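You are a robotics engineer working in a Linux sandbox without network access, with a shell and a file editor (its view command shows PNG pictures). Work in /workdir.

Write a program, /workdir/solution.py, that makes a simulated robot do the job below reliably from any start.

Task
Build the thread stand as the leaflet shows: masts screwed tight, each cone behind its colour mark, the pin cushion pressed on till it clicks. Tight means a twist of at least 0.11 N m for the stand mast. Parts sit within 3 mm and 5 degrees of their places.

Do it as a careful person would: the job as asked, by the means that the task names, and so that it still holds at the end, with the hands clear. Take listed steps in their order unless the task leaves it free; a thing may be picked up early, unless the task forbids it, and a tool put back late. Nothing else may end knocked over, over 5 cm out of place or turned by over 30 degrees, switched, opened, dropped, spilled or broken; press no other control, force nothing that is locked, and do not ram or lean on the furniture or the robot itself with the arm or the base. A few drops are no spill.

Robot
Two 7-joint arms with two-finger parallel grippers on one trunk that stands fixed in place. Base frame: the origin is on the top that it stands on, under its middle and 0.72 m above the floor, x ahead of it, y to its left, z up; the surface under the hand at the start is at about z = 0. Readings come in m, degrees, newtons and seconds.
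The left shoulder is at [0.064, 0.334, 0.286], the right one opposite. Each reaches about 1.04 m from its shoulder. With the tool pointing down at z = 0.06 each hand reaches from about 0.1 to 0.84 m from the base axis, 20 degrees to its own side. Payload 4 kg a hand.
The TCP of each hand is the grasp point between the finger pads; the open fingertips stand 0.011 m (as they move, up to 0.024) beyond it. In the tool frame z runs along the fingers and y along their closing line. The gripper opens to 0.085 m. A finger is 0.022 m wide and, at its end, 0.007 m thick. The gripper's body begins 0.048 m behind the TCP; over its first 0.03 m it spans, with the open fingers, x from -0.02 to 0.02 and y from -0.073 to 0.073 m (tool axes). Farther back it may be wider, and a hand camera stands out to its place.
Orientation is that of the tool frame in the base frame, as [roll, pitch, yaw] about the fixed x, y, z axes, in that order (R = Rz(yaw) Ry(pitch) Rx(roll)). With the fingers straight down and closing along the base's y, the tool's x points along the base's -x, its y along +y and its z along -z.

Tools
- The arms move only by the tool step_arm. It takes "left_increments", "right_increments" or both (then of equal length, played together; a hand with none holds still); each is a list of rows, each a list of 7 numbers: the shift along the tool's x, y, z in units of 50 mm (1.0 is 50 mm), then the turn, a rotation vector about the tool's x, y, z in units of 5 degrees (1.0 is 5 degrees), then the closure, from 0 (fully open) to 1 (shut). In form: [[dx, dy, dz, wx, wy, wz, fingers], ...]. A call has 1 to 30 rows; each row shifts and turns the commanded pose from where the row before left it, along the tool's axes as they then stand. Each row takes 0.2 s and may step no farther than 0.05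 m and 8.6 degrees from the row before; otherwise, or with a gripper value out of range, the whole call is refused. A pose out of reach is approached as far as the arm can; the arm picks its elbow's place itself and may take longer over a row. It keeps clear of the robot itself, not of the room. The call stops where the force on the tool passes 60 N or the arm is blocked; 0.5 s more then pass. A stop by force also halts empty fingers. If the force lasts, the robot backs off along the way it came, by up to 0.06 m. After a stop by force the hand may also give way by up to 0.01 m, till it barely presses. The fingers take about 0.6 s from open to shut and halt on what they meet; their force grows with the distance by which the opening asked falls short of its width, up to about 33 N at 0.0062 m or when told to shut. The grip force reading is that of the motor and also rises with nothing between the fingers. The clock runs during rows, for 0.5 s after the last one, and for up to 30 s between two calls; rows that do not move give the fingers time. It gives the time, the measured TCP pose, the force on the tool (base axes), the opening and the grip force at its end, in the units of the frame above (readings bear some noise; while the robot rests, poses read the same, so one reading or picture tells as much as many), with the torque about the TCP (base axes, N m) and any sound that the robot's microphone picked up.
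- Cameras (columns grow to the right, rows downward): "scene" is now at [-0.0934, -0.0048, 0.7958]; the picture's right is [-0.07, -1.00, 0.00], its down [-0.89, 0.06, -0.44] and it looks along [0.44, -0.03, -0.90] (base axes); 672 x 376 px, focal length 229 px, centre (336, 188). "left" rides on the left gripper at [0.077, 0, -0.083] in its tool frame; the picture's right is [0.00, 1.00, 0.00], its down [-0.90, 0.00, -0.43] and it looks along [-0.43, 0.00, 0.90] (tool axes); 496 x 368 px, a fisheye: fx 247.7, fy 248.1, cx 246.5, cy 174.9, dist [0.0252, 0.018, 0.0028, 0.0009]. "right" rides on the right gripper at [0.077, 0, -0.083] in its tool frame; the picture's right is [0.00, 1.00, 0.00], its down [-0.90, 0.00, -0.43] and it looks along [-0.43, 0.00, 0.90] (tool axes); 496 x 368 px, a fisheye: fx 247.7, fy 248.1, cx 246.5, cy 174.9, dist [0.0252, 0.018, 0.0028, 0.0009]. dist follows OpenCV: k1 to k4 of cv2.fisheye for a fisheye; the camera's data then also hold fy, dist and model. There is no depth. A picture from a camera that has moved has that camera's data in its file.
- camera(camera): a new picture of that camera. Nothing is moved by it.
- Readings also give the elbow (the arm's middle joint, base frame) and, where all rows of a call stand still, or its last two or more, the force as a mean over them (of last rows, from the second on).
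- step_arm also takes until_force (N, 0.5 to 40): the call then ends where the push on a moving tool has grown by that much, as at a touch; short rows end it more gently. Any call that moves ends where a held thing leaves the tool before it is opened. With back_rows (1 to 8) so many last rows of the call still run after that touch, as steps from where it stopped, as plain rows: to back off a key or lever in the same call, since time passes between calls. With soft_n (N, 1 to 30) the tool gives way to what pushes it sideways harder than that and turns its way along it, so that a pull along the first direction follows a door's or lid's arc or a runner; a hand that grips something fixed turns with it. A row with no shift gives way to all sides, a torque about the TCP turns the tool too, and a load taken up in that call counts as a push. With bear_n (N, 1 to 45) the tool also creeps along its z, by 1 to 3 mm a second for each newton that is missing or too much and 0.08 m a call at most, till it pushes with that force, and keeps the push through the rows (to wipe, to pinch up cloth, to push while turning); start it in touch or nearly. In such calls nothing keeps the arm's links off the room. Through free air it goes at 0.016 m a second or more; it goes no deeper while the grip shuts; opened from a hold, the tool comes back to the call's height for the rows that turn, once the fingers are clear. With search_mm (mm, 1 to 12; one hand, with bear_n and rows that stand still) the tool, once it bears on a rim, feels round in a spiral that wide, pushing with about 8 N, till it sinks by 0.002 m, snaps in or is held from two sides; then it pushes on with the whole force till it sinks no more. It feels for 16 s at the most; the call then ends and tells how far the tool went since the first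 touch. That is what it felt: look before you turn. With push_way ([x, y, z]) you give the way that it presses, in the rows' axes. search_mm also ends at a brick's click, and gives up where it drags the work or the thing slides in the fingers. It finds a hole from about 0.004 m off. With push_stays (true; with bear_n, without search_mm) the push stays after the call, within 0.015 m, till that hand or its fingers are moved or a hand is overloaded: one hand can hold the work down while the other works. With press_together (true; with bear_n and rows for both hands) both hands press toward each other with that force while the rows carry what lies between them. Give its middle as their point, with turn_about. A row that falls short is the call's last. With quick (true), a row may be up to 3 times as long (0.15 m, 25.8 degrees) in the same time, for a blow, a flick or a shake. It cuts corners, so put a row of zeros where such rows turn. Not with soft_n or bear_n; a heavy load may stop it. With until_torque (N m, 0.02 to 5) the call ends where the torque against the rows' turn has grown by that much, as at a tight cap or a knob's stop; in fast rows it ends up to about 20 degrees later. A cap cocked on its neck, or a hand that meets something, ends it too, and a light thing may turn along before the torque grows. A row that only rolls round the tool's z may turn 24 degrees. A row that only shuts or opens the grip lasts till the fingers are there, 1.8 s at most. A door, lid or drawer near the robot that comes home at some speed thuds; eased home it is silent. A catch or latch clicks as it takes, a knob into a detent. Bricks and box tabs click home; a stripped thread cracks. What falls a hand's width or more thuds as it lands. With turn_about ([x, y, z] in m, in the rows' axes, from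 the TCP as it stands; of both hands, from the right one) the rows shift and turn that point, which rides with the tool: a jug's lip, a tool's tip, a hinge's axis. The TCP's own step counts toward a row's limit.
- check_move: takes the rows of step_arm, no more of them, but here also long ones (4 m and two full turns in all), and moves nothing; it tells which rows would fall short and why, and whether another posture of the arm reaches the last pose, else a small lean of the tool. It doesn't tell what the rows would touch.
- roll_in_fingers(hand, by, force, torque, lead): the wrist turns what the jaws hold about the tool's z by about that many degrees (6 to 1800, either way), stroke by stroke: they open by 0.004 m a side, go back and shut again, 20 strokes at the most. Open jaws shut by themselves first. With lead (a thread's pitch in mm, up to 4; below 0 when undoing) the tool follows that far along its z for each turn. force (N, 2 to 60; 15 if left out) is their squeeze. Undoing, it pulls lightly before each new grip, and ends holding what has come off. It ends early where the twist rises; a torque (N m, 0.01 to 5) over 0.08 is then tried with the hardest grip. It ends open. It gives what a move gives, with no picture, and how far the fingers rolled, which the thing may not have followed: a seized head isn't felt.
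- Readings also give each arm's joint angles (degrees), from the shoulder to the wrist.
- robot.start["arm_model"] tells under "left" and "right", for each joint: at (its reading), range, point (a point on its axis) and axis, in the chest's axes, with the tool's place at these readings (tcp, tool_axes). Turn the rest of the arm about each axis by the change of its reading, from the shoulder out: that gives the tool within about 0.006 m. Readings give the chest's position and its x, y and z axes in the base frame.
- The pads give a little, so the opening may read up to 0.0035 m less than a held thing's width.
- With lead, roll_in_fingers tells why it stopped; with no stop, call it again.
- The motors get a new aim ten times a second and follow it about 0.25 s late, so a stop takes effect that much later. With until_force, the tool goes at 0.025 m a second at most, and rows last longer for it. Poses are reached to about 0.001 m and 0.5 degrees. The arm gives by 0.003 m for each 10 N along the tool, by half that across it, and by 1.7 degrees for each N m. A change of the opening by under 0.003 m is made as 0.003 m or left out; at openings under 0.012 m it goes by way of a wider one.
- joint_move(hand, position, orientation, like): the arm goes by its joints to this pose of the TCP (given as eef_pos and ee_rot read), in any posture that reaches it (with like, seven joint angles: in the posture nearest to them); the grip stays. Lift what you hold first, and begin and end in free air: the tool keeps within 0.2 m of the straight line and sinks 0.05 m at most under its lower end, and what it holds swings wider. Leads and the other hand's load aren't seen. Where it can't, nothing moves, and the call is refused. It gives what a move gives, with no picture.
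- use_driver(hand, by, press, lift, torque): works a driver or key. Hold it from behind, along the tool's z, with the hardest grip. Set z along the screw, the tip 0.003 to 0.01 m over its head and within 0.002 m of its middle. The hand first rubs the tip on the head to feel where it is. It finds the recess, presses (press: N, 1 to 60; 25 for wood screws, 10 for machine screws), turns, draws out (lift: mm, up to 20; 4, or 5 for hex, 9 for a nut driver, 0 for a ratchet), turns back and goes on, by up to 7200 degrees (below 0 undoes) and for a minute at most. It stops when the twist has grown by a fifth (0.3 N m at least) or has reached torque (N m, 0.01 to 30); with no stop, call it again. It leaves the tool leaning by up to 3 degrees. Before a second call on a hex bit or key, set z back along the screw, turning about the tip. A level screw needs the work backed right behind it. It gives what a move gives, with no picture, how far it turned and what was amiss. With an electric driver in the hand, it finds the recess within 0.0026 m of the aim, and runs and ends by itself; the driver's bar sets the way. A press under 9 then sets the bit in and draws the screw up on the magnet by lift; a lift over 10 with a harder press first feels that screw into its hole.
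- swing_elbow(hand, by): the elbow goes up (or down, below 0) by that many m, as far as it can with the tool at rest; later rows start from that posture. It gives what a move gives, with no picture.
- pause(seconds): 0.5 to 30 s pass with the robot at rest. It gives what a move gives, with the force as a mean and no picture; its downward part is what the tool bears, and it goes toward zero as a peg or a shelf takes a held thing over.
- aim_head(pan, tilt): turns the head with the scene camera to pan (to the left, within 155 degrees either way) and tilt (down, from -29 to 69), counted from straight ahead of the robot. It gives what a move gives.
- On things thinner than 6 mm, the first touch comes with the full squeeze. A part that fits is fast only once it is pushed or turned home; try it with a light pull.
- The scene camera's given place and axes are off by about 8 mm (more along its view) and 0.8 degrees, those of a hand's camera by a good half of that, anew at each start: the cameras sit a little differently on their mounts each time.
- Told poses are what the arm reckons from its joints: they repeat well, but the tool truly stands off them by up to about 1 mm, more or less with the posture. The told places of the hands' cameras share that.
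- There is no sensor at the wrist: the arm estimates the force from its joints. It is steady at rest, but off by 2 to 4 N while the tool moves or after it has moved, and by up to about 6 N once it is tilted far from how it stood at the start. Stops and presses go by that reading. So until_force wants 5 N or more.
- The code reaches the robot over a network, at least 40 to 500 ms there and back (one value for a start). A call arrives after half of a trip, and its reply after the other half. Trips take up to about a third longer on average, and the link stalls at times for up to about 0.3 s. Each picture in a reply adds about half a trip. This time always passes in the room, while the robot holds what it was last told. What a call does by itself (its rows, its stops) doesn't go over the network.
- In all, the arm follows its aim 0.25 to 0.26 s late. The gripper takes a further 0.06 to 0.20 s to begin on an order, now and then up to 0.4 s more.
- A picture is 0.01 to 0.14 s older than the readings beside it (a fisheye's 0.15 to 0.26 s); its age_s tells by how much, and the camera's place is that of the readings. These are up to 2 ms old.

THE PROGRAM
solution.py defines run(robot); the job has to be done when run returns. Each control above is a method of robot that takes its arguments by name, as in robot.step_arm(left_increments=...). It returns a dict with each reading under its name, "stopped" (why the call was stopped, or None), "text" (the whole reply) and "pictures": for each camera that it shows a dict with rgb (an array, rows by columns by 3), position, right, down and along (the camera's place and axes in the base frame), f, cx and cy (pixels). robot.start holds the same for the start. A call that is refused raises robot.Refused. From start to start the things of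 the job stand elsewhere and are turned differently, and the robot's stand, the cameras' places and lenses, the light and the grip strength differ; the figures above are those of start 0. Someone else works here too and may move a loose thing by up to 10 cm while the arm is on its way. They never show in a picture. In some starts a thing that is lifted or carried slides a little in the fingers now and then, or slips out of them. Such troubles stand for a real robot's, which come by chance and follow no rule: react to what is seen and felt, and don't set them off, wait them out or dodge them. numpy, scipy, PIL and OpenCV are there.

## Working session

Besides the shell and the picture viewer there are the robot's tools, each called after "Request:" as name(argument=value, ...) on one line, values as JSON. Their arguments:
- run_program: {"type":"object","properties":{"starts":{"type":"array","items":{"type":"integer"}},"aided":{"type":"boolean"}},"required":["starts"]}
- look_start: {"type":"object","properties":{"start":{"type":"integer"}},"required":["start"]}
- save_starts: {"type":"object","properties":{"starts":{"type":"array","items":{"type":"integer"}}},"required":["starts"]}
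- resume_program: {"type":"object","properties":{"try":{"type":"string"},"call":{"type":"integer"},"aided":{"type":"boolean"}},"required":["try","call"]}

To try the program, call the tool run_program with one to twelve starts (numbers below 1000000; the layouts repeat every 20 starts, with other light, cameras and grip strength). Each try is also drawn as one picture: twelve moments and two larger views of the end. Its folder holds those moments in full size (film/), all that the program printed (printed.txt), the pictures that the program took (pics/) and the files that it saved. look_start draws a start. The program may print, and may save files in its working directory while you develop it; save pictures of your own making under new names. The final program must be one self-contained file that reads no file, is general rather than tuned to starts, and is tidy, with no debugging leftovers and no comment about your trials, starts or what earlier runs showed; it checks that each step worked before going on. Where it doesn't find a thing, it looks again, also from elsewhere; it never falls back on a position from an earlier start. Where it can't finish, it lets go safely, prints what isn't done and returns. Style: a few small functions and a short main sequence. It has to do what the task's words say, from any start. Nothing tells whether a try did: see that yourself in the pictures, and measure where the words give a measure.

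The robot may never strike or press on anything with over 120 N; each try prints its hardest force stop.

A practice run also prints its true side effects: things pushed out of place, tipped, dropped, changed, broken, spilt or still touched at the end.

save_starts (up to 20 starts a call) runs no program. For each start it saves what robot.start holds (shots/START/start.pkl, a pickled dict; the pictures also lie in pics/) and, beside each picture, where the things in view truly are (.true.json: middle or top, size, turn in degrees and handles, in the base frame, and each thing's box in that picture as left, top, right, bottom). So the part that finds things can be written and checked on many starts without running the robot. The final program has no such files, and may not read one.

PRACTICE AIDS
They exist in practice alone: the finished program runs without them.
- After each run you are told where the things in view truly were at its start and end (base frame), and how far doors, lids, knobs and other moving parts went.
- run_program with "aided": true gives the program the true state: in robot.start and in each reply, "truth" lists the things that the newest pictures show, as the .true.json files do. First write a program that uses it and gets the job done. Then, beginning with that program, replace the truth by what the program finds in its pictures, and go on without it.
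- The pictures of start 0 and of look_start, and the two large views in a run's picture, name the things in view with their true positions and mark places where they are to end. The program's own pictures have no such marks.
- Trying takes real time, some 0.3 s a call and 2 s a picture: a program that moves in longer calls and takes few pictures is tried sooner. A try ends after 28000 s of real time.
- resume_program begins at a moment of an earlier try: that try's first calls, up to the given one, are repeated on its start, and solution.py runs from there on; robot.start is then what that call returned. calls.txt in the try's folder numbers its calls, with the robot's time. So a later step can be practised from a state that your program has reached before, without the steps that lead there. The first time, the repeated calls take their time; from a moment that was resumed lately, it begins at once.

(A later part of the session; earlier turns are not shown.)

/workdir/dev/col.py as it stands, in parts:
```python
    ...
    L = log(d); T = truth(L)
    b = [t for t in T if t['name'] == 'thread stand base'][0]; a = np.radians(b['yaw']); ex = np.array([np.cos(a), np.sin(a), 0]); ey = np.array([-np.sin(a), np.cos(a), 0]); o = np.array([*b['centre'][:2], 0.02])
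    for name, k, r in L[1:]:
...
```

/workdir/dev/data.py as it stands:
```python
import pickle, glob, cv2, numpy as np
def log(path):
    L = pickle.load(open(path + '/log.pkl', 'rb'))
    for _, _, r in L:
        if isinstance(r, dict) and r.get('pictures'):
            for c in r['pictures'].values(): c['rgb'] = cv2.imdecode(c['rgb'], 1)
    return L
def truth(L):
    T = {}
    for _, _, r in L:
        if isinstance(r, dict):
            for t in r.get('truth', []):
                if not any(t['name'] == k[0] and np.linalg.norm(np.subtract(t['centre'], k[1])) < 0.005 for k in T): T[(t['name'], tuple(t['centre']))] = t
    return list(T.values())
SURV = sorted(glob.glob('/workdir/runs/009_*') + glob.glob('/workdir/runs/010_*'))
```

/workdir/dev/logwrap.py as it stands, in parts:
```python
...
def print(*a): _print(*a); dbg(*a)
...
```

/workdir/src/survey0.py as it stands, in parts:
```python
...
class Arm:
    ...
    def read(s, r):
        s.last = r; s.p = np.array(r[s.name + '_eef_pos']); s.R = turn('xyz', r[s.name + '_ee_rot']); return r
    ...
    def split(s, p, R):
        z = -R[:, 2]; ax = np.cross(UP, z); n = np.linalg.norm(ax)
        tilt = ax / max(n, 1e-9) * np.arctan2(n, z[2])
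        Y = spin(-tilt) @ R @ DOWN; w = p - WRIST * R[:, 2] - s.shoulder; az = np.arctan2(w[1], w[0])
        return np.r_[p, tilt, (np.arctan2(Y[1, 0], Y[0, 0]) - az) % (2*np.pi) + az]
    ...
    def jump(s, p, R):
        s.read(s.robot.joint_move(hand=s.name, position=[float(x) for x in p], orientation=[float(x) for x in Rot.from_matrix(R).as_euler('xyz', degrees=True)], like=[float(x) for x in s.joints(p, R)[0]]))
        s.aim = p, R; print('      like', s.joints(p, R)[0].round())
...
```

View /tmp/s.png

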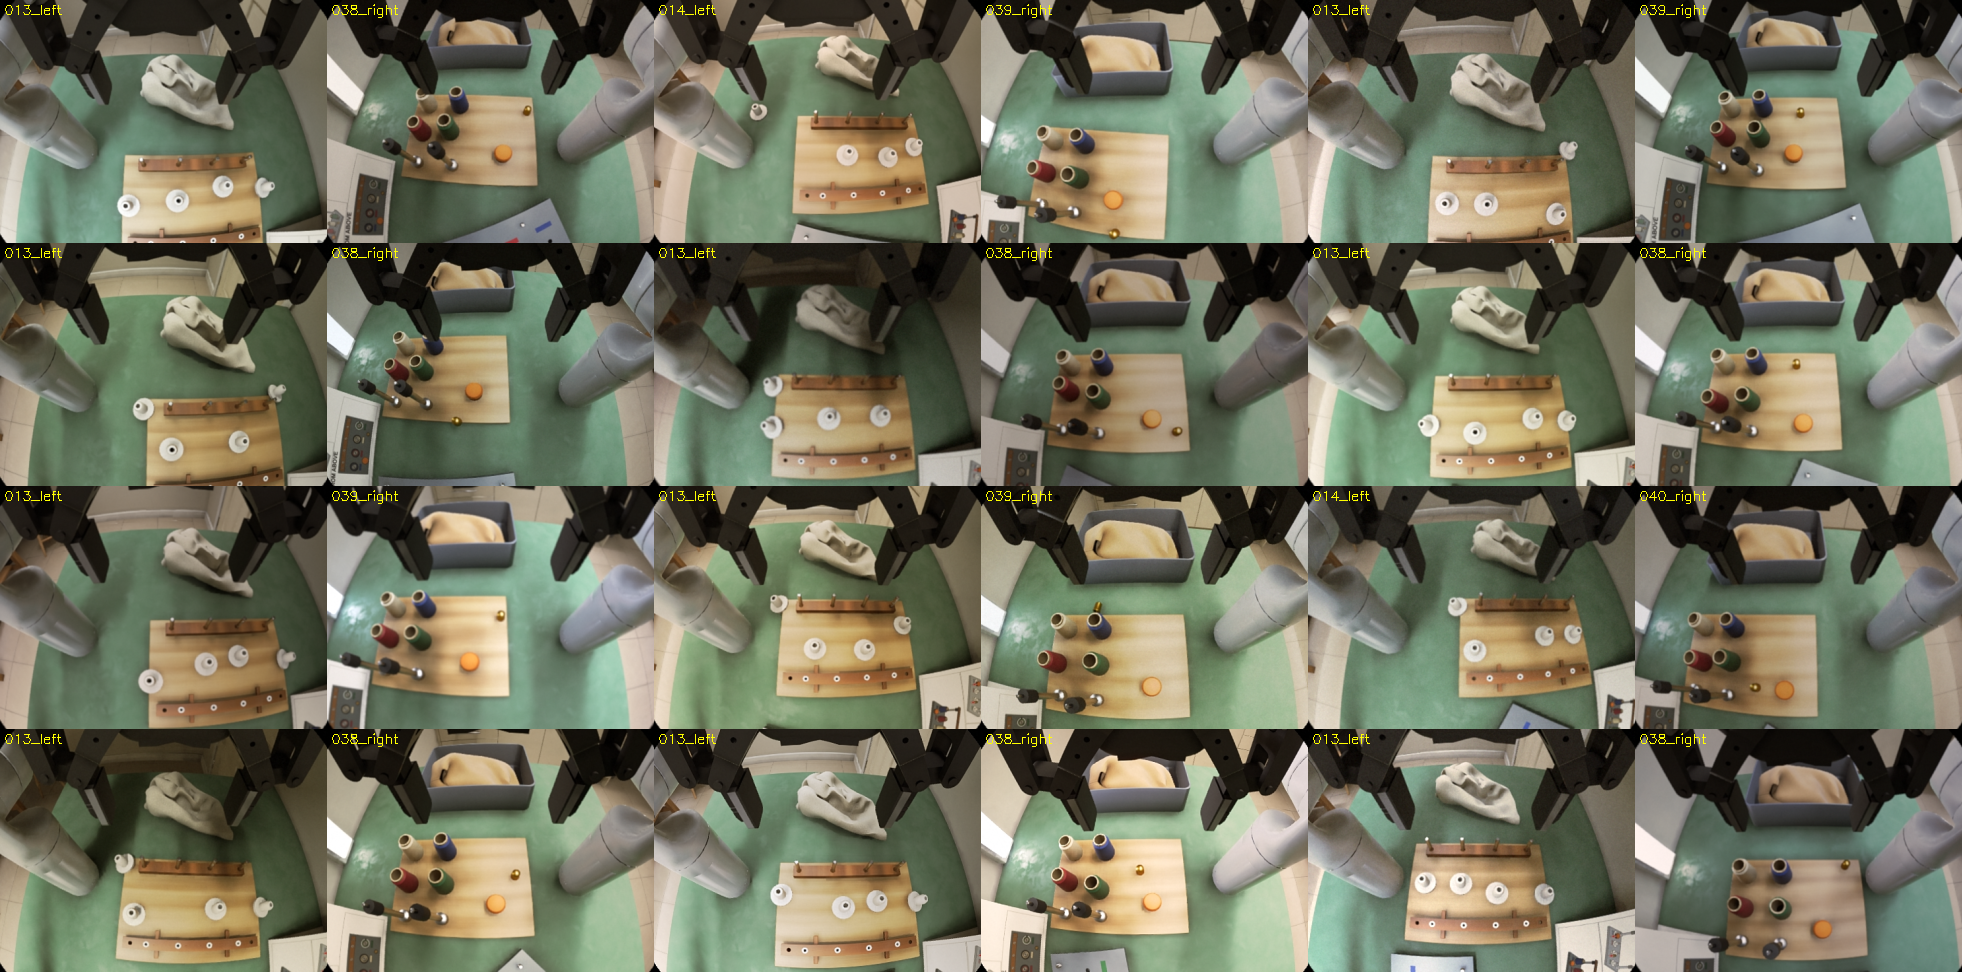

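```bash
cd /workdir; cat > src/a_geometry.py <<'EOF'
"""Builds the thread stand: masts, spindles, holders, thimble, pin cushion, cones, guide bar.

Lengths are in metres, angles in degrees, and poses are 4 x 4 matrices in the robot's base frame.
"""
import itertools

import cv2
import numpy as np
from scipy import ndimage
from scipy.spatial.transform import Rotation

MM = 0.001
UP = np.array([0.0, 0.0, 1.0])


class Trouble(Exception):
    """A step did not work out."""


# ---------------------------------------------------------------- poses

def pose(at=(0, 0, 0), turn=(0, 0, 0)):
    """The pose at a point, turned by a rotation vector."""
    T = np.eye(4)
    T[:3, :3], T[:3, 3] = Rotation.from_rotvec(turn, degrees=True).as_matrix(), at
    return T


def yawed(angle):
    return pose(turn=angle * UP)


def lifted(T, height):
    return pose(height * UP) @ T


def apply(T, points):
    return np.asarray(points) @ T[:3, :3].T + T[:3, 3]


def inverse(T):
    return np.linalg.inv(T)


def turn_of(T):
    return Rotation.from_matrix(T[:3, :3]).as_rotvec(degrees=True)


def tilt_of(axis):
    """The rotation vector that takes the vertical to this axis."""
    hinge = np.cross(UP, axis) + (1e-9, 0, 0)
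    return hinge / norm(hinge) * np.degrees(np.arctan2(norm(hinge), axis[2]))


def norm(v):
    return np.linalg.norm(v, axis=-1)


def grid(*ranges):
    return np.stack(np.meshgrid(*ranges, indexing="ij"), -1).reshape(-1, len(ranges))


def box(x, y, z, step=8 * MM):
    """Points that fill a box."""
    return grid(*[np.linspace(a, b, int(np.ceil(abs(b - a) / step)) + 1) for a, b in (x, y, z)])


def circle(radius, z, count):
    a = np.linspace(0, 2 * np.pi, count, endpoint=False)
    return np.c_[radius * np.cos(a), radius * np.sin(a), np.full(count, z)]
EOF
cat > src/b_shapes.py <<'EOF'


# ---------------------------------------------------------------- shapes of the parts

# Each material's look under even light: mean and spread of log brightness, log red/green, log blue/green.
PAINT = {
    "mat": (0, -0.22, -0.2, 0.5, 0.1, 0.08),
    "wood": (0.2, 0.2, -0.4, 0.4, 0.08, 0.15),
    "plate": (0.1, -0.1, 0.1, 0.5, 0.08, 0.08),
    "white": (0.4, 0, 0, 0.3, 0.06, 0.08),
    "black": (-1, 0, 0, 0.4, 0.15, 0.15),
    "hole": (-1, 0, 0, 0.4, 0.15, 0.15),
    "teak": (-0.2, 0.4, -0.3, 0.4, 0.1, 0.15),
    "gold": (-0.2, 0.2, -0.9, 0.5, 0.1, 0.3),
    "orange": (0, 0.4, -0.7, 0.4, 0.1, 0.2),
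    "card": (0, 0.1, -0.2, 0.4, 0.1, 0.2),
    "red": (-0.8, 0.7, 0, 0.5, 0.2, 0.1),
    "green": (-0.5, -0.3, -0.3, 0.5, 0.2, 0.1),
    "blue": (-0.6, -0.1, 0.5, 0.5, 0.1, 0.2),
    "cream": (0.1, 0.1, -0.2, 0.4, 0.05, 0.1),
}
THREADS = ("blue", "red", "cream", "green")


class Turned:
    """A solid of revolution, from its section: rows of radius and height in mm, and the paint up to the next row."""

    def __init__(self, section):
        self.section = np.array([row[:2] for row in section]) * MM
        self.paints = [row[2] for row in section[:-1]]
        self.radius, self.height = self.section.max(0)
        self.points = np.vstack([circle(r, z, 24) for r, z in self.section])
        self.solid = np.zeros((800, 200), np.uint8)
        cv2.fillPoly(self.solid, [np.int32(self.section * 4000 + 0.5)], 1)
        self.solid = cv2.erode(self.solid, np.ones((5, 5)))

    def seen(self, points, eye):
        way = (eye - points) / norm(eye - points)[:, None]
        rays = points[:, None] + way[:, None] * np.linspace(1.5 * MM, 1.1 * self.height + self.radius, 40)[:, None]
        r, z = np.int32(norm(rays[..., :2]) * 4000), np.int32(rays[..., 2] * 4000)
        return ~(self.solid[z.clip(0, 799), r.clip(0, 199)] * (z > 0)).any(1)

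    def features(self, eye):
        """What an eye sees of it: edge points with their directions, and surface points with their paints."""
        edges, ways, spots, paints = [], [], [], []
        for r, z in self.section[self.section[:, 0] > 0]:
            edges.append(circle(r, z, int(6 + 1500 * r)))
            ways.append(np.cross(UP, edges[-1]))
        for a, b, paint in zip(self.section, self.section[1:], self.paints):
            steps = np.linspace(a, b, 2 * int(norm(b - a) / (4 * MM)) + 3)[1::2]
            if b[1] - a[1] > 2 * MM:
                slope = (b[0] - a[0]) / (b[1] - a[1])
                half = np.arccos(np.clip((a[0] + slope * (eye[2] - a[1])) / (norm(eye[:2]) + 1e-9), -1, 1))
                for angle in np.arctan2(eye[1], eye[0]) + np.array([half, -half]) if 0.2 < half < 2.9 else ():
                    outward = np.array([[np.cos(angle), np.sin(angle), 0], UP])
                    edges.append(steps @ outward)
                    ways.append(np.tile((b - a) @ outward, (len(steps), 1)))
            for r, z in steps[len(steps) // 4::3] if paint else ():
                ring = circle(r, z, 12)
                normals = ring / r * (b - a)[1] * (1, 1, 0) - (b - a)[0] * UP
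                facing = (normals * (eye - ring)).sum(1) > 0.3 * norm(normals) * norm(eye - ring)
                spots.append(ring[facing])
                paints += [paint] * facing.sum()
        edges, ways, spots = np.vstack(edges), np.vstack(ways), np.vstack(spots + [np.zeros((0, 3))])
        keep, painted = self.seen(edges, eye), self.seen(spots, eye)
        return edges[keep], ways[keep], spots[painted], np.array(paints)[painted]


class Slab:
    """A box with its origin under its middle, and with patches on its top: x, y, half sizes or radius, paint."""

    def __init__(self, size, paint, patches=()):
        x, y, self.height = np.array(size) * (MM / 2, MM / 2, MM)
        self.radius, self.half = np.hypot(x, y), np.array([x, y])
        self.points = box((-x, x), (-y, y), (0, self.height), 0.03)
        self.rim, self.rim_ways = self.outline(x, y, 8 * MM)
        top = [(self.rim, self.rim_ways)]
        spots = box((-0.9 * x, 0.9 * x), (-0.7 * y, 0.7 * y), (0, 0), 0.04)
        self.paints = [paint] * len(spots)
        for u, v, half, patch in patches:
            centre = np.array([u, v, 0]) * MM
            if np.ndim(half):
                edge, way = self.outline(half[0] * MM, half[1] * MM, 3 * MM)
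            else:
                edge = circle(half * MM, 0, 12)
                way = np.cross(UP, edge)
            top.append((edge + centre, way))
            if patch:
                spots = np.vstack([spots, centre + 0.7 * edge[::3]])
                self.paints += [patch] * len(edge[::3])
        self.edges, self.ways = (np.vstack(rows) for rows in zip(*top))
        self.edges, self.spots = self.edges + self.height * UP, spots + self.height * UP

    @staticmethod
    def outline(x, y, step):
        corners = np.array([(-x, -y, 0), (x, -y, 0), (x, y, 0), (-x, y, 0), (-x, -y, 0)])
        sides = [np.linspace(a, b, int(norm(b - a) / step) + 2)[1:-1] for a, b in zip(corners, corners[1:])]
        return np.vstack(sides), np.repeat(np.diff(corners, axis=0), [len(s) for s in sides], axis=0)

    def features(self, eye):
        outward = np.cross(self.rim_ways, UP) / norm(self.rim_ways)[:, None]
        keep = (outward * (eye - self.rim)).sum(1) > 0.1 * norm(eye - self.rim)
        return (np.vstack([self.edges, self.rim[keep]]), np.vstack([self.ways, self.rim_ways[keep]]),
                self.spots, np.array(self.paints))


HOLES = (-108, -36, 36, 108)
BASE = Slab((290, 160, 20), "plate", [(x, 0, 4.4, None) for x in HOLES] + [(x, -34, (17, 5), None) for x in HOLES])
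BAR = Slab((270, 22, 6), "teak", [(x, 0, 5.5, "white") for x in (-90, -30, 30, 90)]
           + [(x, 0, 3.7, None) for x in (-120, 120)])
RACK = Slab((234, 24, 14), "teak")
MAST = Turned([(0, 0, None), (12.5, 0, None), (12.5, 17, None), (6, 22, None), (6, 100, None), (11, 100, "black"),
               (11, 126, "black"), (3, 126, None), (3, 138, None), (0, 138, None)])
SPINDLE = Turned([(0, 0, None), (4, 0, None), (4, 60, None), (0, 60, None)])
HOLDER = Turned([(4.5, 0, "white"), (23, 0, "white"), (23, 5, "white"), (10.3, 5, "white"), (10.3, 29, "white"),
                 (8, 32, "white"), (4.5, 32, None), (4.5, 0, None)])
THIMBLE = Turned([(6, 0, "gold"), (9, 0, "gold"), (8, 22, "gold"), (0, 23, None), (0, 20, None), (6, 0, None)])
CUSHION = Turned([(4, 0, None), (16, 0, None), (16, 14, None), (18.5, 14, "orange"), (18.5, 27, "orange"),
                  (0, 29, None)])
CONES = {thread: Turned([(11, 0, thread), (22, 0, thread), (17.5, 57, thread), (13, 60, "card"), (13, 66, "card"),
                         (11, 66, None), (11, 0, None)]) for thread in THREADS}
EOF
cat > src/c_vision.py <<'EOF'


# ---------------------------------------------------------------- seeing

class View:
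    """A picture with its camera; `mount` is that camera's correction: a shift and a turn in its own axes."""

    def __init__(self, picture, mount, blind=()):
        self.picture, self.mount = picture, mount
        self.told = np.eye(4)
        axes = np.transpose([picture[key] for key in ("right", "down", "along")])
        self.told[:3, :3], self.told[:3, 3] = Rotation.from_matrix(axes).as_matrix(), picture["position"]
        self.place()
        rgb = np.float32(picture["rgb"])
        logs = np.log(cv2.GaussianBlur(rgb, (0, 0), 0.8) + 15)
        red, green, blue = cv2.split(logs)
        self.colour = np.dstack([logs.mean(2), red - green, blue - green])
        mat = (green > red + 0.1) & (green > blue + 0.03)
        self.colour -= np.median(self.colour[mat], 0) - PAINT["mat"][:3] if mat.mean() > 0.02 else (4.8, 0, 0)
        dx, dy = (cv2.Scharr(logs, -1, *order, scale=1 / 32) for order in ((1, 0), (0, 1)))
        self.tensor = np.dstack([(dx * dx - dy * dy).sum(2), 2 * (dx * dy).sum(2), (dx * dx + dy * dy).sum(2)])
        self.lines = self.tensor[..., :2] / (self.tensor[..., 2:] + np.float32(EDGE ** 2))
        self.open = np.ones(red.shape, np.float32)
        for points in blind:
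            cv2.fillConvexPoly(self.open, cv2.convexHull(np.int32(self.project(points, self.told))), 0)
        self.open = cv2.erode(self.open, np.ones((7, 7)), borderValue=0)

    def place(self):
        self.pose = self.told @ pose(self.mount[:3], self.mount[3:])
        self.eye = self.pose[:3, 3]

    def project(self, points, camera=None):
        c, camera = self.picture, self.pose if camera is None else camera
        v = (points - camera[:3, 3]) @ camera[:3, :3]
        if "dist" in c:
            r = norm(v[..., :2]) + 1e-9
            angle = np.arctan2(r, v[..., 2])
            scale = angle * np.polyval([*c["dist"][::-1], 1], angle ** 2) / r
        else:
            scale = 1 / np.maximum(v[..., 2], 1e-3)
        return v[..., :2] * scale[..., None] * (c["f"], c.get("fy", c["f"])) + (c["cx"], c["cy"])

    def shifts(self, points):
        """Pixels of points, and how they shift with each metre along x, y and z."""
        uv = self.project(points)
        return uv, (self.project(points[:, None] + 1e-4 * np.eye(3)) - uv[:, None]) / 1e-4


EDGE = 0.04


def sample(image, uv, how=cv2.INTER_LINEAR):
    return cv2.remap(image, np.float32(uv), None, how)


def likeness(colours, paints):
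    look = np.float32([PAINT[paint] for paint in paints])
    return np.exp(-0.125 * (((colours - look[:, :3]) / look[:, 3:]) ** 2).sum(-1))


def sight(view, shape, T):
    """Edge points of a shape at a pose, with their pixels, shifts and normals, and its painted spots."""
    edges, ways, spots, paints = shape.features(apply(inverse(T), view.eye))
    edges = apply(T, edges)
    uv, shift = view.shifts(edges)
    normal = np.einsum("ni,nij->nj", ways @ T[:3, :3].T, shift)[:, ::-1] * (1, -1)
    return edges, uv, shift, normal / (norm(normal)[:, None] + 1e-9), apply(T, spots), paints


def doubled(normal):
    return np.float32(np.c_[normal[:, 0] ** 2 - normal[:, 1] ** 2, 2 * normal.prod(1)])


def agreement(shape, T, views, moves=np.zeros((1, 3))):
    """How well the pictures bear out a shape at a pose, from 0 to 1, for each of some small moves of it."""
    sums = np.zeros((4, len(moves)))
    for view in views:
        _, uv, shift, normal, spots, paints = sight(view, shape, T)
        uv = uv + np.tensordot(moves, shift, (1, 1))
        seen = sample(view.open, uv) / len(normal)
        sums[:2] += (seen * (sample(view.lines, uv) * doubled(normal)).sum(-1)).sum(1), seen.sum(1)
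        if len(spots):
            uv, shift = view.shifts(spots)
            uv = uv + np.tensordot(moves, shift, (1, 1))
            seen = sample(view.open, uv) / len(spots)
            sums[2:] += (seen * likeness(sample(view.colour, uv), paints)).sum(1), seen.sum(1)
    return sums[0].clip(0) / (sums[1] + 0.15) * (sums[2] + 0.02) / (sums[3] + 0.02)


def edge_offsets(view, uv, normal, reach):
    """How far along each normal the picture's edge lies, in pixels, and how clear it is."""
    steps = np.arange(-2 * reach, 2 * reach + 0.6, 0.5)
    line = uv[:, None] + normal[:, None] * steps[:, None]
    tensor = sample(view.tensor, line, cv2.INTER_CUBIC)
    across = (tensor[..., :2] * doubled(normal)[:, None]).sum(-1)
    slope = np.sqrt((tensor[..., 2] + across).clip(1e-9))
    before, here, after = slope[:, :-2], slope[:, 1:-1], slope[:, 2:]
    clear = (across / (tensor[..., 2].clip(0) + EDGE ** 2)).clip(0) * sample(view.open, line)
    clear = clear[:, 1:-1] * (here > before) * (here >= after)
    offset = steps[1:-1] + 0.25 * (after - before) / np.maximum(2 * here - before - after, 1e-9)
    pick = np.arange(len(uv)), (clear * np.sqrt(here) / (1 + (offset / reach) ** 2)).argmax(1)
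    return offset[pick].clip(-2 * reach, 2 * reach), clear[pick] ** 2


def fit(shape, T, views, slack, frame=np.eye(4), mount_slack=None, reaches=(4, 4, 3, 2, 2, 1.5, 1, 1)):
    """Moves a shape till its edges lie on the pictures' edges; `slack` tells how free its six ways in `frame` are.

    With `mount_slack` the mount of the views' camera is fitted along with it.
    """
    prior = 1 / np.r_[slack, np.zeros(6) if mount_slack is None else mount_slack].clip(1e-9) ** 2
    moved = np.r_[np.zeros(6), np.zeros(6) if mount_slack is None else views[0].mount]
    axes = frame[:3, :3]
    for reach in reaches:
        matrix, vector = np.diag(prior), -prior * moved
        middle = apply(T, shape.height / 2 * UP)
        for view in views:
            points, uv, shift, normal, _, _ = sight(view, shape, T)
            offset, clear = edge_offsets(view, uv, normal, reach)
            pull = np.einsum("nij,nj->ni", shift, normal)
            rows = np.hstack([pull @ axes, np.radians(np.cross(points - middle, pull)) @ axes,
                              -pull @ view.pose[:3, :3], -np.radians(np.cross(points - view.eye, pull)) @ view.pose[:3, :3]])
            weighed = rows.T * clear / (1 + (1.5 * offset / reach) ** 2) ** 2
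            matrix, vector = matrix + weighed @ rows, vector + weighed @ offset
        step = np.linalg.solve(matrix, vector)
        moved += step
        T = pose(middle + axes @ step[:3], axes @ step[3:6]) @ pose(-middle) @ T
        if mount_slack is not None:
            views[0].mount[:] = moved[6:]
            for view in views:
                view.place()
    return T
EOF
cat > dev/v.py <<'EOF'
import sys, glob, time
sys.path.insert(0, '/workdir/dev')
from data import *
exec(''.join(open(f).read() for f in sorted(glob.glob('/workdir/src/[a-d]_*.py'))))
np.set_printoptions(precision=2, suppress=True, linewidth=220)
def toolpose(r, h): 
    T = np.eye(4); T[:3, :3] = Rotation.from_euler('xyz', r[h + '_ee_rot'], degrees=True).as_matrix(); T[:3, 3] = r[h + '_eef_pos']; return T
def overlay(view, items, scale=3, centre=None, size=120):
    im = cv2.resize(np.ascontiguousarray(view.picture['rgb'][:, :, ::-1]), None, fx=scale, fy=scale, interpolation=cv2.INTER_CUBIC)
    m = cv2.resize(view.open, None, fx=scale, fy=scale) < 0.5; im[m, 0] = np.minimum(im[m, 0].astype(int) + 60, 255)
    for shape, T in items:
        _, uv, _, n, spots, _ = sight(view, shape, T)
        for u, d in zip((uv + 0.5) * scale - 0.5, n):
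            t = np.array([d[1], -d[0]]) * 1.5
            cv2.line(im, tuple(np.int32((u - t) * 16)), tuple(np.int32((u + t) * 16)), (255, 0, 255), 1, cv2.LINE_AA, 4)
    if centre is not None:
        u = (view.project(centre) + 0.5) * scale; im = cv2.getRectSubPix(im, (size * scale, size * scale), tuple(map(float, np.round(u))))
    return im[::-1, ::-1].copy() if 'dist' in view.picture else im
def tile(ims, cols, out='/tmp/s.png'):
    H = max(a.shape[0] for a in ims); W = max(a.shape[1] for a in ims); S = np.zeros((-(-len(ims) // cols) * H, cols * W, 3), np.uint8)
    for i, a in enumerate(ims): S[i // cols * H:i // cols * H + a.shape[0], i % cols * W:i % cols * W + a.shape[1]] = a
    cv2.imwrite(out, S)
def views_of(L):
    mounts = {n: np.zeros(6) for n in ('left', 'right', 'scene')}; V = []; last = L[0][2]
    for i, (name, k, r) in enumerate(L):
        if isinstance(r, str): continue
        if 'left_eef_pos' in r: last = r
        if name == 'camera':
            h = k['camera']
            v = View(r['pictures'][h], mounts[h], [apply(toolpose(last, h), b) for b in hand_parts(last[h + '_opening'])[:FINGER_PARTS]] if h != 'scene' else ())
            v.name, v.i, v.truth = h, i, r.get('truth', [])
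            if h != 'scene': v.tool, v.opening = toolpose(last, h), last[h + '_opening']
            V.append(v)
    return V
def truepose(t, shape): return pose((*t['centre'][:2], t['foot_top_z'][0]), t['yaw'] * UP)
EOF
cat > src/d_hand.py <<'EOF'


def fingertip(opening):
    """How far the fingertips stand beyond the TCP."""
    return np.sqrt(0.0571 ** 2 - (opening / 2 - 0.005) ** 2) - 0.0321


FINGER_PARTS = 7


def hand_parts(opening):
    """The hand as convex clouds of points in the tool frame, the parts that its camera sees first."""
    y, z = opening / 2, fingertip(opening)
    pad = np.vstack([box((-0.011, 0.011), (y, y + 0.008), (z - 0.0375, z), 4 * MM),
                     box((-0.011, 0.011), (y + 0.015,) * 2, (z - 0.0375, z - 0.02))])
    knuckle = box((-0.018, 0.018), (y + 0.003, y + 0.032), (z - 0.06, z - 0.041))
    link = box((-0.018, 0.018), (0.012, 0.066 + 0.25 * y), (-0.095, -0.05))
    parts = [part * (1, side, 1) for part in (pad, knuckle, link) for side in (1, -1)]
    return parts + [box((-0.02, 0.03), (-0.03, 0.03), (-0.1, -0.06))]
EOF
cat > dev/t1.py <<'EOF'
from v import *
ims=[]
for d in SURV:
    L = log(d); T = truth(L); V = views_of(L)
    b = truepose([t for t in T if t['name'] == 'thread stand base'][0], BASE)
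    for h in ('left', 'right'):
        vs = [v for v in V if v.name == h][-4:]
        t0 = time.time()
        B = fit(BASE, pose((0.003,-0.003,0))@b, vs, (0.01, 0.01, 0, 0, 0, 3), mount_slack=(0.005,) * 3 + (0.5,) * 3, reaches=(8, 8, 6, 6, 4, 4, 3, 2, 2, 1, 1, 1))
        D = inverse(b) @ B
        res = np.concatenate([ (lambda o, c: o[c > 0.3])(*edge_offsets(v, *sight(v, BASE, B)[1:4:2], 1)) for v in vs])
        each = [(inverse(B) @ fit(BASE, B, [v], (0.003, 0.003, 0, 0, 0, 1), reaches=(1,1,1)))[:2, 3] * 1e3 for v in vs]
        print(d[-2:], h, 'base err', (B - b)[:2, 3] * 1e3, turn_of(D)[2].round(2), 'mount', vs[0].mount[:3] * 1e3, vs[0].mount[3:], 'res', np.median(abs(res)).round(2), len(res), 'each', np.abs(each).max().round(2), agreement(BASE, B, vs), round(time.time() - t0, 2))
    if d == SURV[1]: tile([overlay(v, [(BASE, B)], 2) for v in vs], 2)
EOF
cd dev; python3 t1.py
```

```text
t0 left base err [-0.6   0.07] -0.74 mount [ 1.93 -1.63 -1.71] [-0.28 -0.09 -0.09] res 0.3 1063 each 1.14 [0.62] 0.07
t0 right base err [ 0.35 -0.49] 0.13 mount [ 4.73  6.19 -7.39] [ 0.72  0.01 -0.07] res 0.3 1063 each 0.21 [0.7] 0.06
t4 left base err [-0.17  0.3 ] -0.01 mount [ 2.85  2.71 -7.75] [0.23 0.26 0.09] res 0.24 1068 each 0.22 [0.65] 0.06
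t4 right base err [-0.47 -1.1 ] -0.34 mount [-1.24  1.04 -0.87] [ 0.35 -0.16 -0.06] res 0.32 1072 each 0.19 [0.71] 0.06
21 left base err [0.59 0.2 ] -0.03 mount [-0.36  2.37 -7.68] [-0.26  0.01  0.04] res 0.34 1057 each 0.45 [0.58] 0.07
21 right base err [ 1.59 -0.66] -0.28 mount [ 0.39 -2.36 -7.34] [ 0.47 -0.31 -0.18] res 0.3 1066 each 0.55 [0.63] 0.06
22 left base err [-0.45 -0.18] 0.13 mount [ 1.43  0.92 -4.11] [-0.08  0.28  0.1 ] res 0.24 1065 each 0.18 [0.57] 0.07
22 right base err [-0.61 -1.41] 0.04 mount [ 1.64 -2.78  0.23] [-0.1  -0.07 -0.05] res 0.3 1064 each 0.06 [0.66] 0.06
23 left base err [-0.3   0.01] -0.17 mount [0.72 3.57 4.34] [-0.17  0.21  0.05] res 0.27 1046 each 0.2 [0.55] 0.07
23 right base err [0.88 0.41] 0.56 mount [ 2.89 -1.74  1.36] [-0.36 -0.02  0.05] res 0.3 1055 each 0.31 [0.63] 0.07
25 left base err [-0.89  1.06] 0.14 mount [1.15 3.04 4.21] [-0.02  0.24  0.09] res 0.31 1042 each 0.48 [0.69] 0.07
25 right base err [-0.39  0.23] 0.24 mount [ 1.21  1.13 -8.22] [0.59 0.04 0.05] res 0.32 1072 each 0.65 [0.7] 0.07
26 left base err [-1.21  0.23] 0.18 mount [-5.22  0.96  1.16] [0.42 0.1  0.07] res 0.45 1054 each 0.64 [0.58] 0.07
26 right base err [-2.19  0.86] 0.74 mount [2.41 1.57 4.42] [-0.26 -0.15 -0.14] res 0.41 1047 each 0.67 [0.63] 0.07
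27 left base err [ 0.85 -0.21] 0.47 mount [-1.45  0.74 -4.17] [0.04 0.28 0.18] res 0.29 1050 each 0.14 [0.62] 0.06
27 right base err [0.7  0.43] 0.06 mount [-1.28  0.59  0.83] [-0.15  0.22  0.13] res 0.33 1065 each 0.43 [0.69] 0.06
29 left base err [-1.84  0.14] -0.18 mount [ 2.77  0.78 12.05] [-0.3   0.61  0.22] res 0.3 1036 each 0.19 [0.66] 0.07
29 right base err [-0.43  0.1 ] -0.29 mount [ 0.34 -0.39 10.45] [-0.32 -0.36 -0.18] res 0.35 1040 each 0.12 [0.64] 0.07
30 left base err [-0.46  0.68] 0.15 mount [ 1.83  1.06 -2.42] [0.11 0.27 0.08] res 0.25 1061 each 0.14 [0.69] 0.07
30 right base err [-0.21  0.96] 0.26 mount [-0.93  2.01  3.59] [0.24 0.2  0.11] res 0.25 1054 each 0.08 [0.69] 0.07
32 left base err [-0.03 -0.28] -0.09 mount [ 5.79 -0.75  0.46] [0.05 0.62 0.23] res 0.31 1046 each 0.09 [0.63] 0.07
32 right base err [0.15 1.25] -0.29 mount [-2.44 -0.5  -4.9 ] [-0.15  0.46  0.24] res 0.28 1068 each 0.17 [0.68] 0.07
33 left base err [0.34 0.16] 0.04 mount [ 3.69 -3.31 -0.99] [-0.36  0.16  0.02] res 0.34 1038 each 0.35 [0.58] 0.07
33 right base err [-0.27 -0.39] -0.18 mount [ 0.08 -1.19  8.65] [-0.12 -0.23 -0.05] res 0.3 1044 each 0.62 [0.62] 0.07
35 left base err [ 1.45 -0.32] -0.24 mount [-0.74  7.69  7.27] [0.91 0.26 0.11] res 0.43 694 each 0.93 [0.41] 0.08
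35 right base err [ 0.44 -0.32] 0.18 mount [ 4.    1.89 -6.89] [ 0.13 -0.09 -0.07] res 0.2 1073 each 0.3 [0.7] 0.07
36 left base err [-0.25  2.68] -0.32 mount [0.6  4.03 8.38] [ 0.06 -0.06 -0.05] res 0.29 1061 each 0.11 [0.61] 0.07
36 right base err [0.86 1.27] 0.12 mount [  0.48   3.42 -14.65] [ 0.59 -0.04 -0.03] res 0.3 1075 each 0.19 [0.74] 0.07
```

View /tmp/s.png

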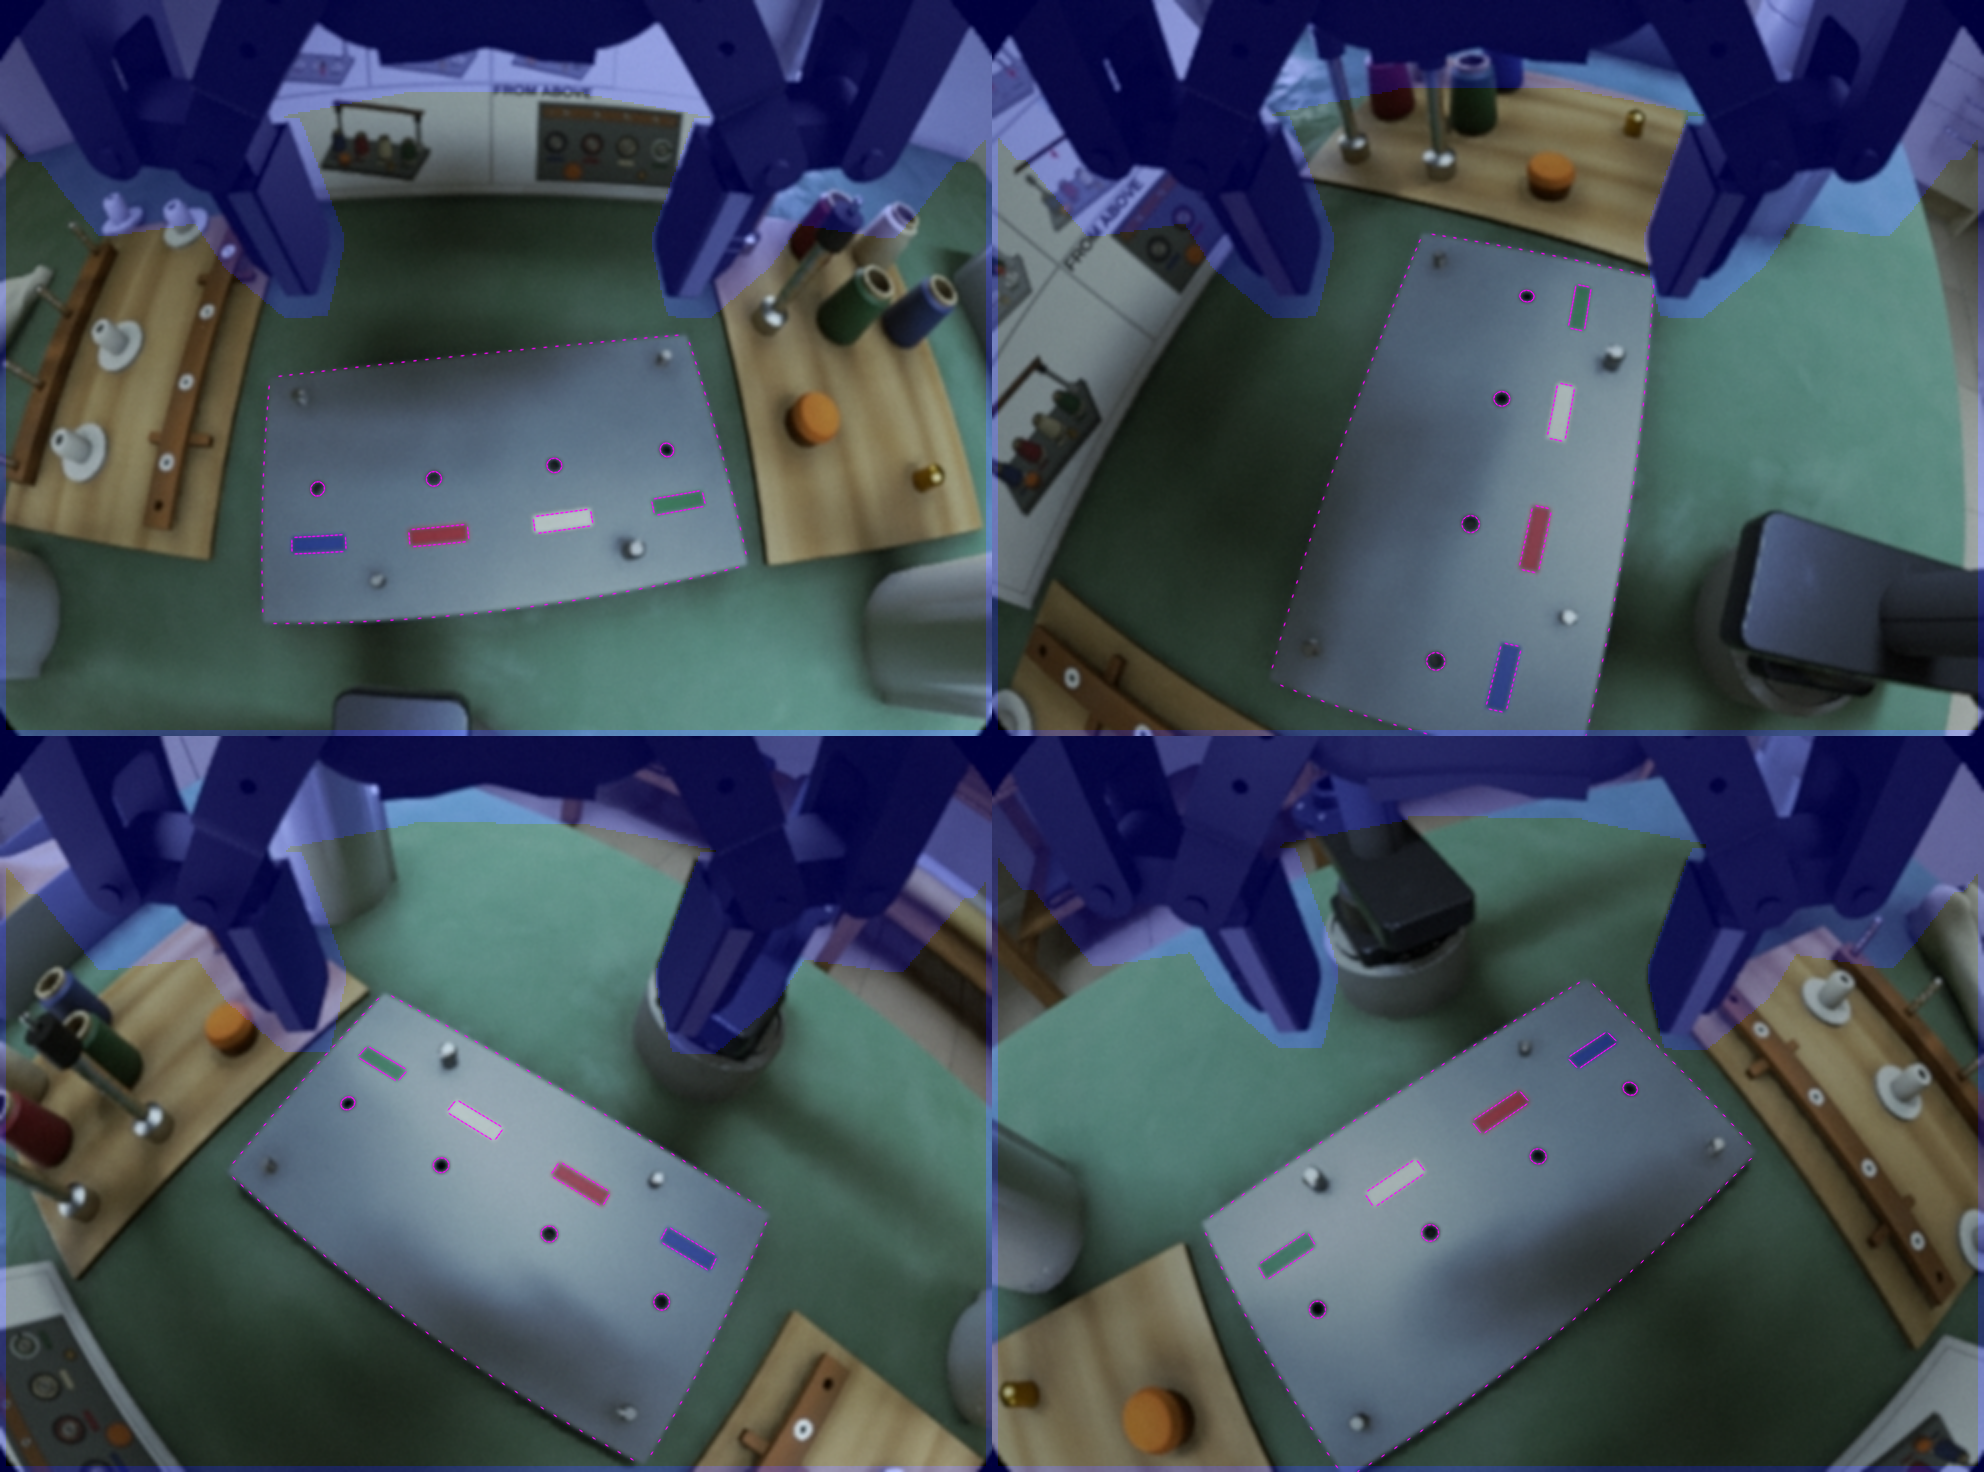

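```bash
cd /workdir; python3 - <<'EOF'
import re
s=open('src/c_vision.py').read()
s=s.replace('''        rgb = np.float32(picture["rgb"])
        logs = np.log(cv2.GaussianBlur(rgb, (0, 0), 0.8) + 15)
''','''        rgb = cv2.GaussianBlur(np.float32(picture["rgb"]), (0, 0), 0.7) + 15
        logs = np.log(rgb)
''')
s=s.replace('''        dx, dy = (cv2.Scharr(logs, -1, *order, scale=1 / 32) for order in ((1, 0), (0, 1)))
''','''        light = 32 * cv2.GaussianBlur(rgb.mean(2), (0, 0), 8)[..., None]
        dx, dy = cv2.Scharr(rgb, -1, 1, 0) / light, cv2.Scharr(rgb, -1, 0, 1) / light
''')
s=s.replace("self.project(points, self.told)","self.project(points)")
open('src/c_vision.py','w').write(s)
EOF
cat > dev/t1.py <<'EOF'
from v import *
rng=np.random.default_rng(0); M={}
for d in SURV:
    L = log(d); T = truth(L); V = views_of(L)
    b = truepose([t for t in T if t['name'] == 'thread stand base'][0], BASE)
    for h in ('left', 'right'):
        vs = [v for v in V if v.name == h][-4:]
        out=[]
        for k in range(6):
            vs[0].mount[:]=0; [v.place() for v in vs]
            B = fit(BASE, pose((*rng.normal(0,0.004,2),0))@b@yawed(rng.normal(0,1.5)), vs, (0.01, 0.01, 0, 0, 0, 3), mount_slack=(0.005,0.005,0.01) + (0.5,) * 3, reaches=np.geomspace(14,1,25))
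            out.append((agreement(BASE, B, vs)[0],B,vs[0].mount.copy()))
        a,B,m=max(out,key=lambda x:x[0]); vs[0].mount[:]=m; [v.place() for v in vs]; M[d,h]=m
        res = np.concatenate([ (lambda o, c: o[c > 0.3])(*edge_offsets(v, *sight(v, BASE, B)[1:4:2], 1)) for v in vs])
        each = [(lambda D: np.r_[D[:2,3]*1e3,turn_of(D)[2]])(inverse(B) @ fit(BASE, B, [v], (0.003, 0.003, 0, 0, 0, 1), reaches=(1,1,1))) for v in vs]
        lat=[r.get('taken') for n,k,r in L if n=='camera'][-1]
        print(d[-2:], h, 'err', (B - b)[:2, 3] * 1e3, turn_of(inverse(b) @ B)[2].round(2), 'mount', m[:3] * 1e3, m[3:], 'res', np.median(abs(res)).round(2), 'each', np.abs(each).max(0), a.round(2), sum(x[0]>a-0.03 for x in out), L[-1][2]['clock'], vs[0].picture['age_s'])
pickle.dump(M,open('/tmp/mounts.pkl','wb'))
EOF
cd dev; python3 t1.py
```

```text
t0 left err [-0.59  0.08] -0.79 mount [ 1.56 -1.06 -1.91] [-0.21 -0.05 -0.03] res 0.19 each [0.45 1.4  0.14] 0.61 6 90.7 0.239
t0 right err [ 0.42 -0.46] 0.15 mount [ 4.96  5.89 -7.89] [ 0.65 -0.01 -0.11] res 0.19 each [0.22 0.1  0.12] 0.7 6 90.7 0.209
t4 left err [-0.19  0.28] 0.04 mount [ 2.93  2.63 -8.12] [0.21 0.27 0.02] res 0.13 each [0.19 0.05 0.04] 0.65 6 84.4 0.222
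t4 right err [-0.43 -1.04] -0.39 mount [-1.17  0.41 -1.52] [ 0.23 -0.17 -0.05] res 0.18 each [0.11 0.12 0.02] 0.71 6 84.4 0.163
21 left err [0.61 0.26] -0.08 mount [-0.71  3.09 -7.75] [-0.16  0.08  0.06] res 0.26 each [0.44 0.68 0.26] 0.58 6 61.2 0.182
21 right err [ 1.58 -0.66] -0.26 mount [ 0.07 -2.38 -7.84] [ 0.46 -0.25 -0.19] res 0.16 each [0.6  0.17 0.1 ] 0.63 6 61.2 0.206
22 left err [-0.48 -0.19] 0.18 mount [ 1.01  0.7  -4.47] [-0.13  0.36  0.07] res 0.16 each [0.22 0.09 0.09] 0.57 6 71.1 0.222
22 right err [-0.61 -1.47] 0.05 mount [ 1.87 -2.98 -0.16] [-0.15 -0.1  -0.09] res 0.18 each [0.17 0.05 0.13] 0.66 6 71.1 0.225
23 left err [-0.29  0.03] -0.22 mount [0.76 3.44 4.1 ] [-0.19  0.2   0.1 ] res 0.19 each [0.24 0.22 0.23] 0.55 6 75.9 0.222
23 right err [0.87 0.44] 0.44 mount [ 3.13 -1.95  1.01] [-0.41 -0.08  0.14] res 0.21 each [0.29 0.22 0.11] 0.63 6 75.9 0.206
25 left err [-0.91  1.09] 0.09 mount [1.04 2.98 3.9 ] [-0.04  0.25  0.15] res 0.17 each [0.57 0.06 0.12] 0.69 6 64.4 0.196
25 right err [-0.43  0.24] 0.26 mount [ 1.39  0.96 -8.52] [0.55 0.01 0.03] res 0.23 each [0.86 0.22 0.26] 0.7 6 64.4 0.232
26 left err [-1.15  0.18] 0.21 mount [-4.92  0.58  0.79] [0.34 0.09 0.02] res 0.35 each [0.27 0.9  0.24] 0.58 6 61.8 0.245
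26 right err [-2.18  0.79] 0.73 mount [3.14 1.68 3.91] [-0.26 -0.29 -0.19] res 0.33 each [0.75 0.29 0.22] 0.63 6 61.8 0.245
27 left err [ 0.79 -0.21] 0.48 mount [-1.42  0.72 -4.52] [0.01 0.29 0.16] res 0.18 each [0.18 0.13 0.16] 0.62 6 66.2 0.242
27 right err [0.69 0.47] 0.06 mount [-1.25  0.1   0.33] [-0.26  0.22  0.13] res 0.21 each [0.49 0.17 0.15] 0.69 6 66.2 0.228
29 left err [-1.77  0.2 ] -0.14 mount [ 2.76  0.55 11.72] [-0.35  0.62  0.19] res 0.18 each [0.12 0.14 0.1 ] 0.66 6 66.7 0.192
29 right err [-0.34  0.16] -0.26 mount [ 0.89 -0.99  9.98] [-0.45 -0.44 -0.25] res 0.25 each [0.05 0.12 0.15] 0.64 6 66.7 0.201
30 left err [-0.45  0.65] 0.18 mount [ 1.84  0.92 -2.8 ] [0.08 0.28 0.05] res 0.15 each [0.15 0.1  0.08] 0.69 6 79.9 0.189
30 right err [-0.26  0.93] 0.23 mount [-0.78  1.78  3.25] [0.18 0.17 0.13] res 0.15 each [0.07 0.02 0.09] 0.69 6 79.9 0.214
32 left err [-0.06 -0.26] -0.13 mount [ 5.81 -0.77  0.05] [0.03 0.62 0.26] res 0.18 each [0.1  0.09 0.07] 0.63 6 75.7 0.214
32 right err [0.12 1.27] -0.3 mount [-2.43 -1.07 -5.4 ] [-0.27  0.46  0.25] res 0.16 each [0.23 0.13 0.05] 0.67 6 75.7 0.213
33 left err [0.32 0.15] 0.1 mount [ 3.69 -2.98 -1.16] [-0.32  0.18 -0.02] res 0.24 each [0.45 0.28 0.29] 0.58 6 61.1 0.25
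33 right err [-0.25 -0.34] -0.24 mount [ 0.49 -1.33  8.34] [-0.16 -0.32 -0.01] res 0.2 each [0.69 0.12 0.2 ] 0.62 6 61.1 0.23
35 left err [-0.54 -0.22] -0.25 mount [1.14 1.33 4.47] [-0.06  0.04 -0.08] res 0.13 each [0.22 0.17 0.07] 0.65 6 67.0 0.194
35 right err [ 0.36 -0.36] 0.16 mount [ 3.96  2.06 -7.33] [ 0.14 -0.1  -0.07] res 0.13 each [0.47 0.13 0.12] 0.7 6 67.0 0.169
36 left err [-0.27  2.52] -0.31 mount [0.62 3.94 8.02] [ 0.03 -0.05 -0.07] res 0.19 each [0.18 0.09 0.1 ] 0.61 6 61.8 0.162
36 right err [0.85 1.24] 0.14 mount [  0.28   3.24 -15.22] [ 0.55  0.   -0.03] res 0.16 each [0.16 0.08 0.1 ] 0.74 6 61.8 0.213
```

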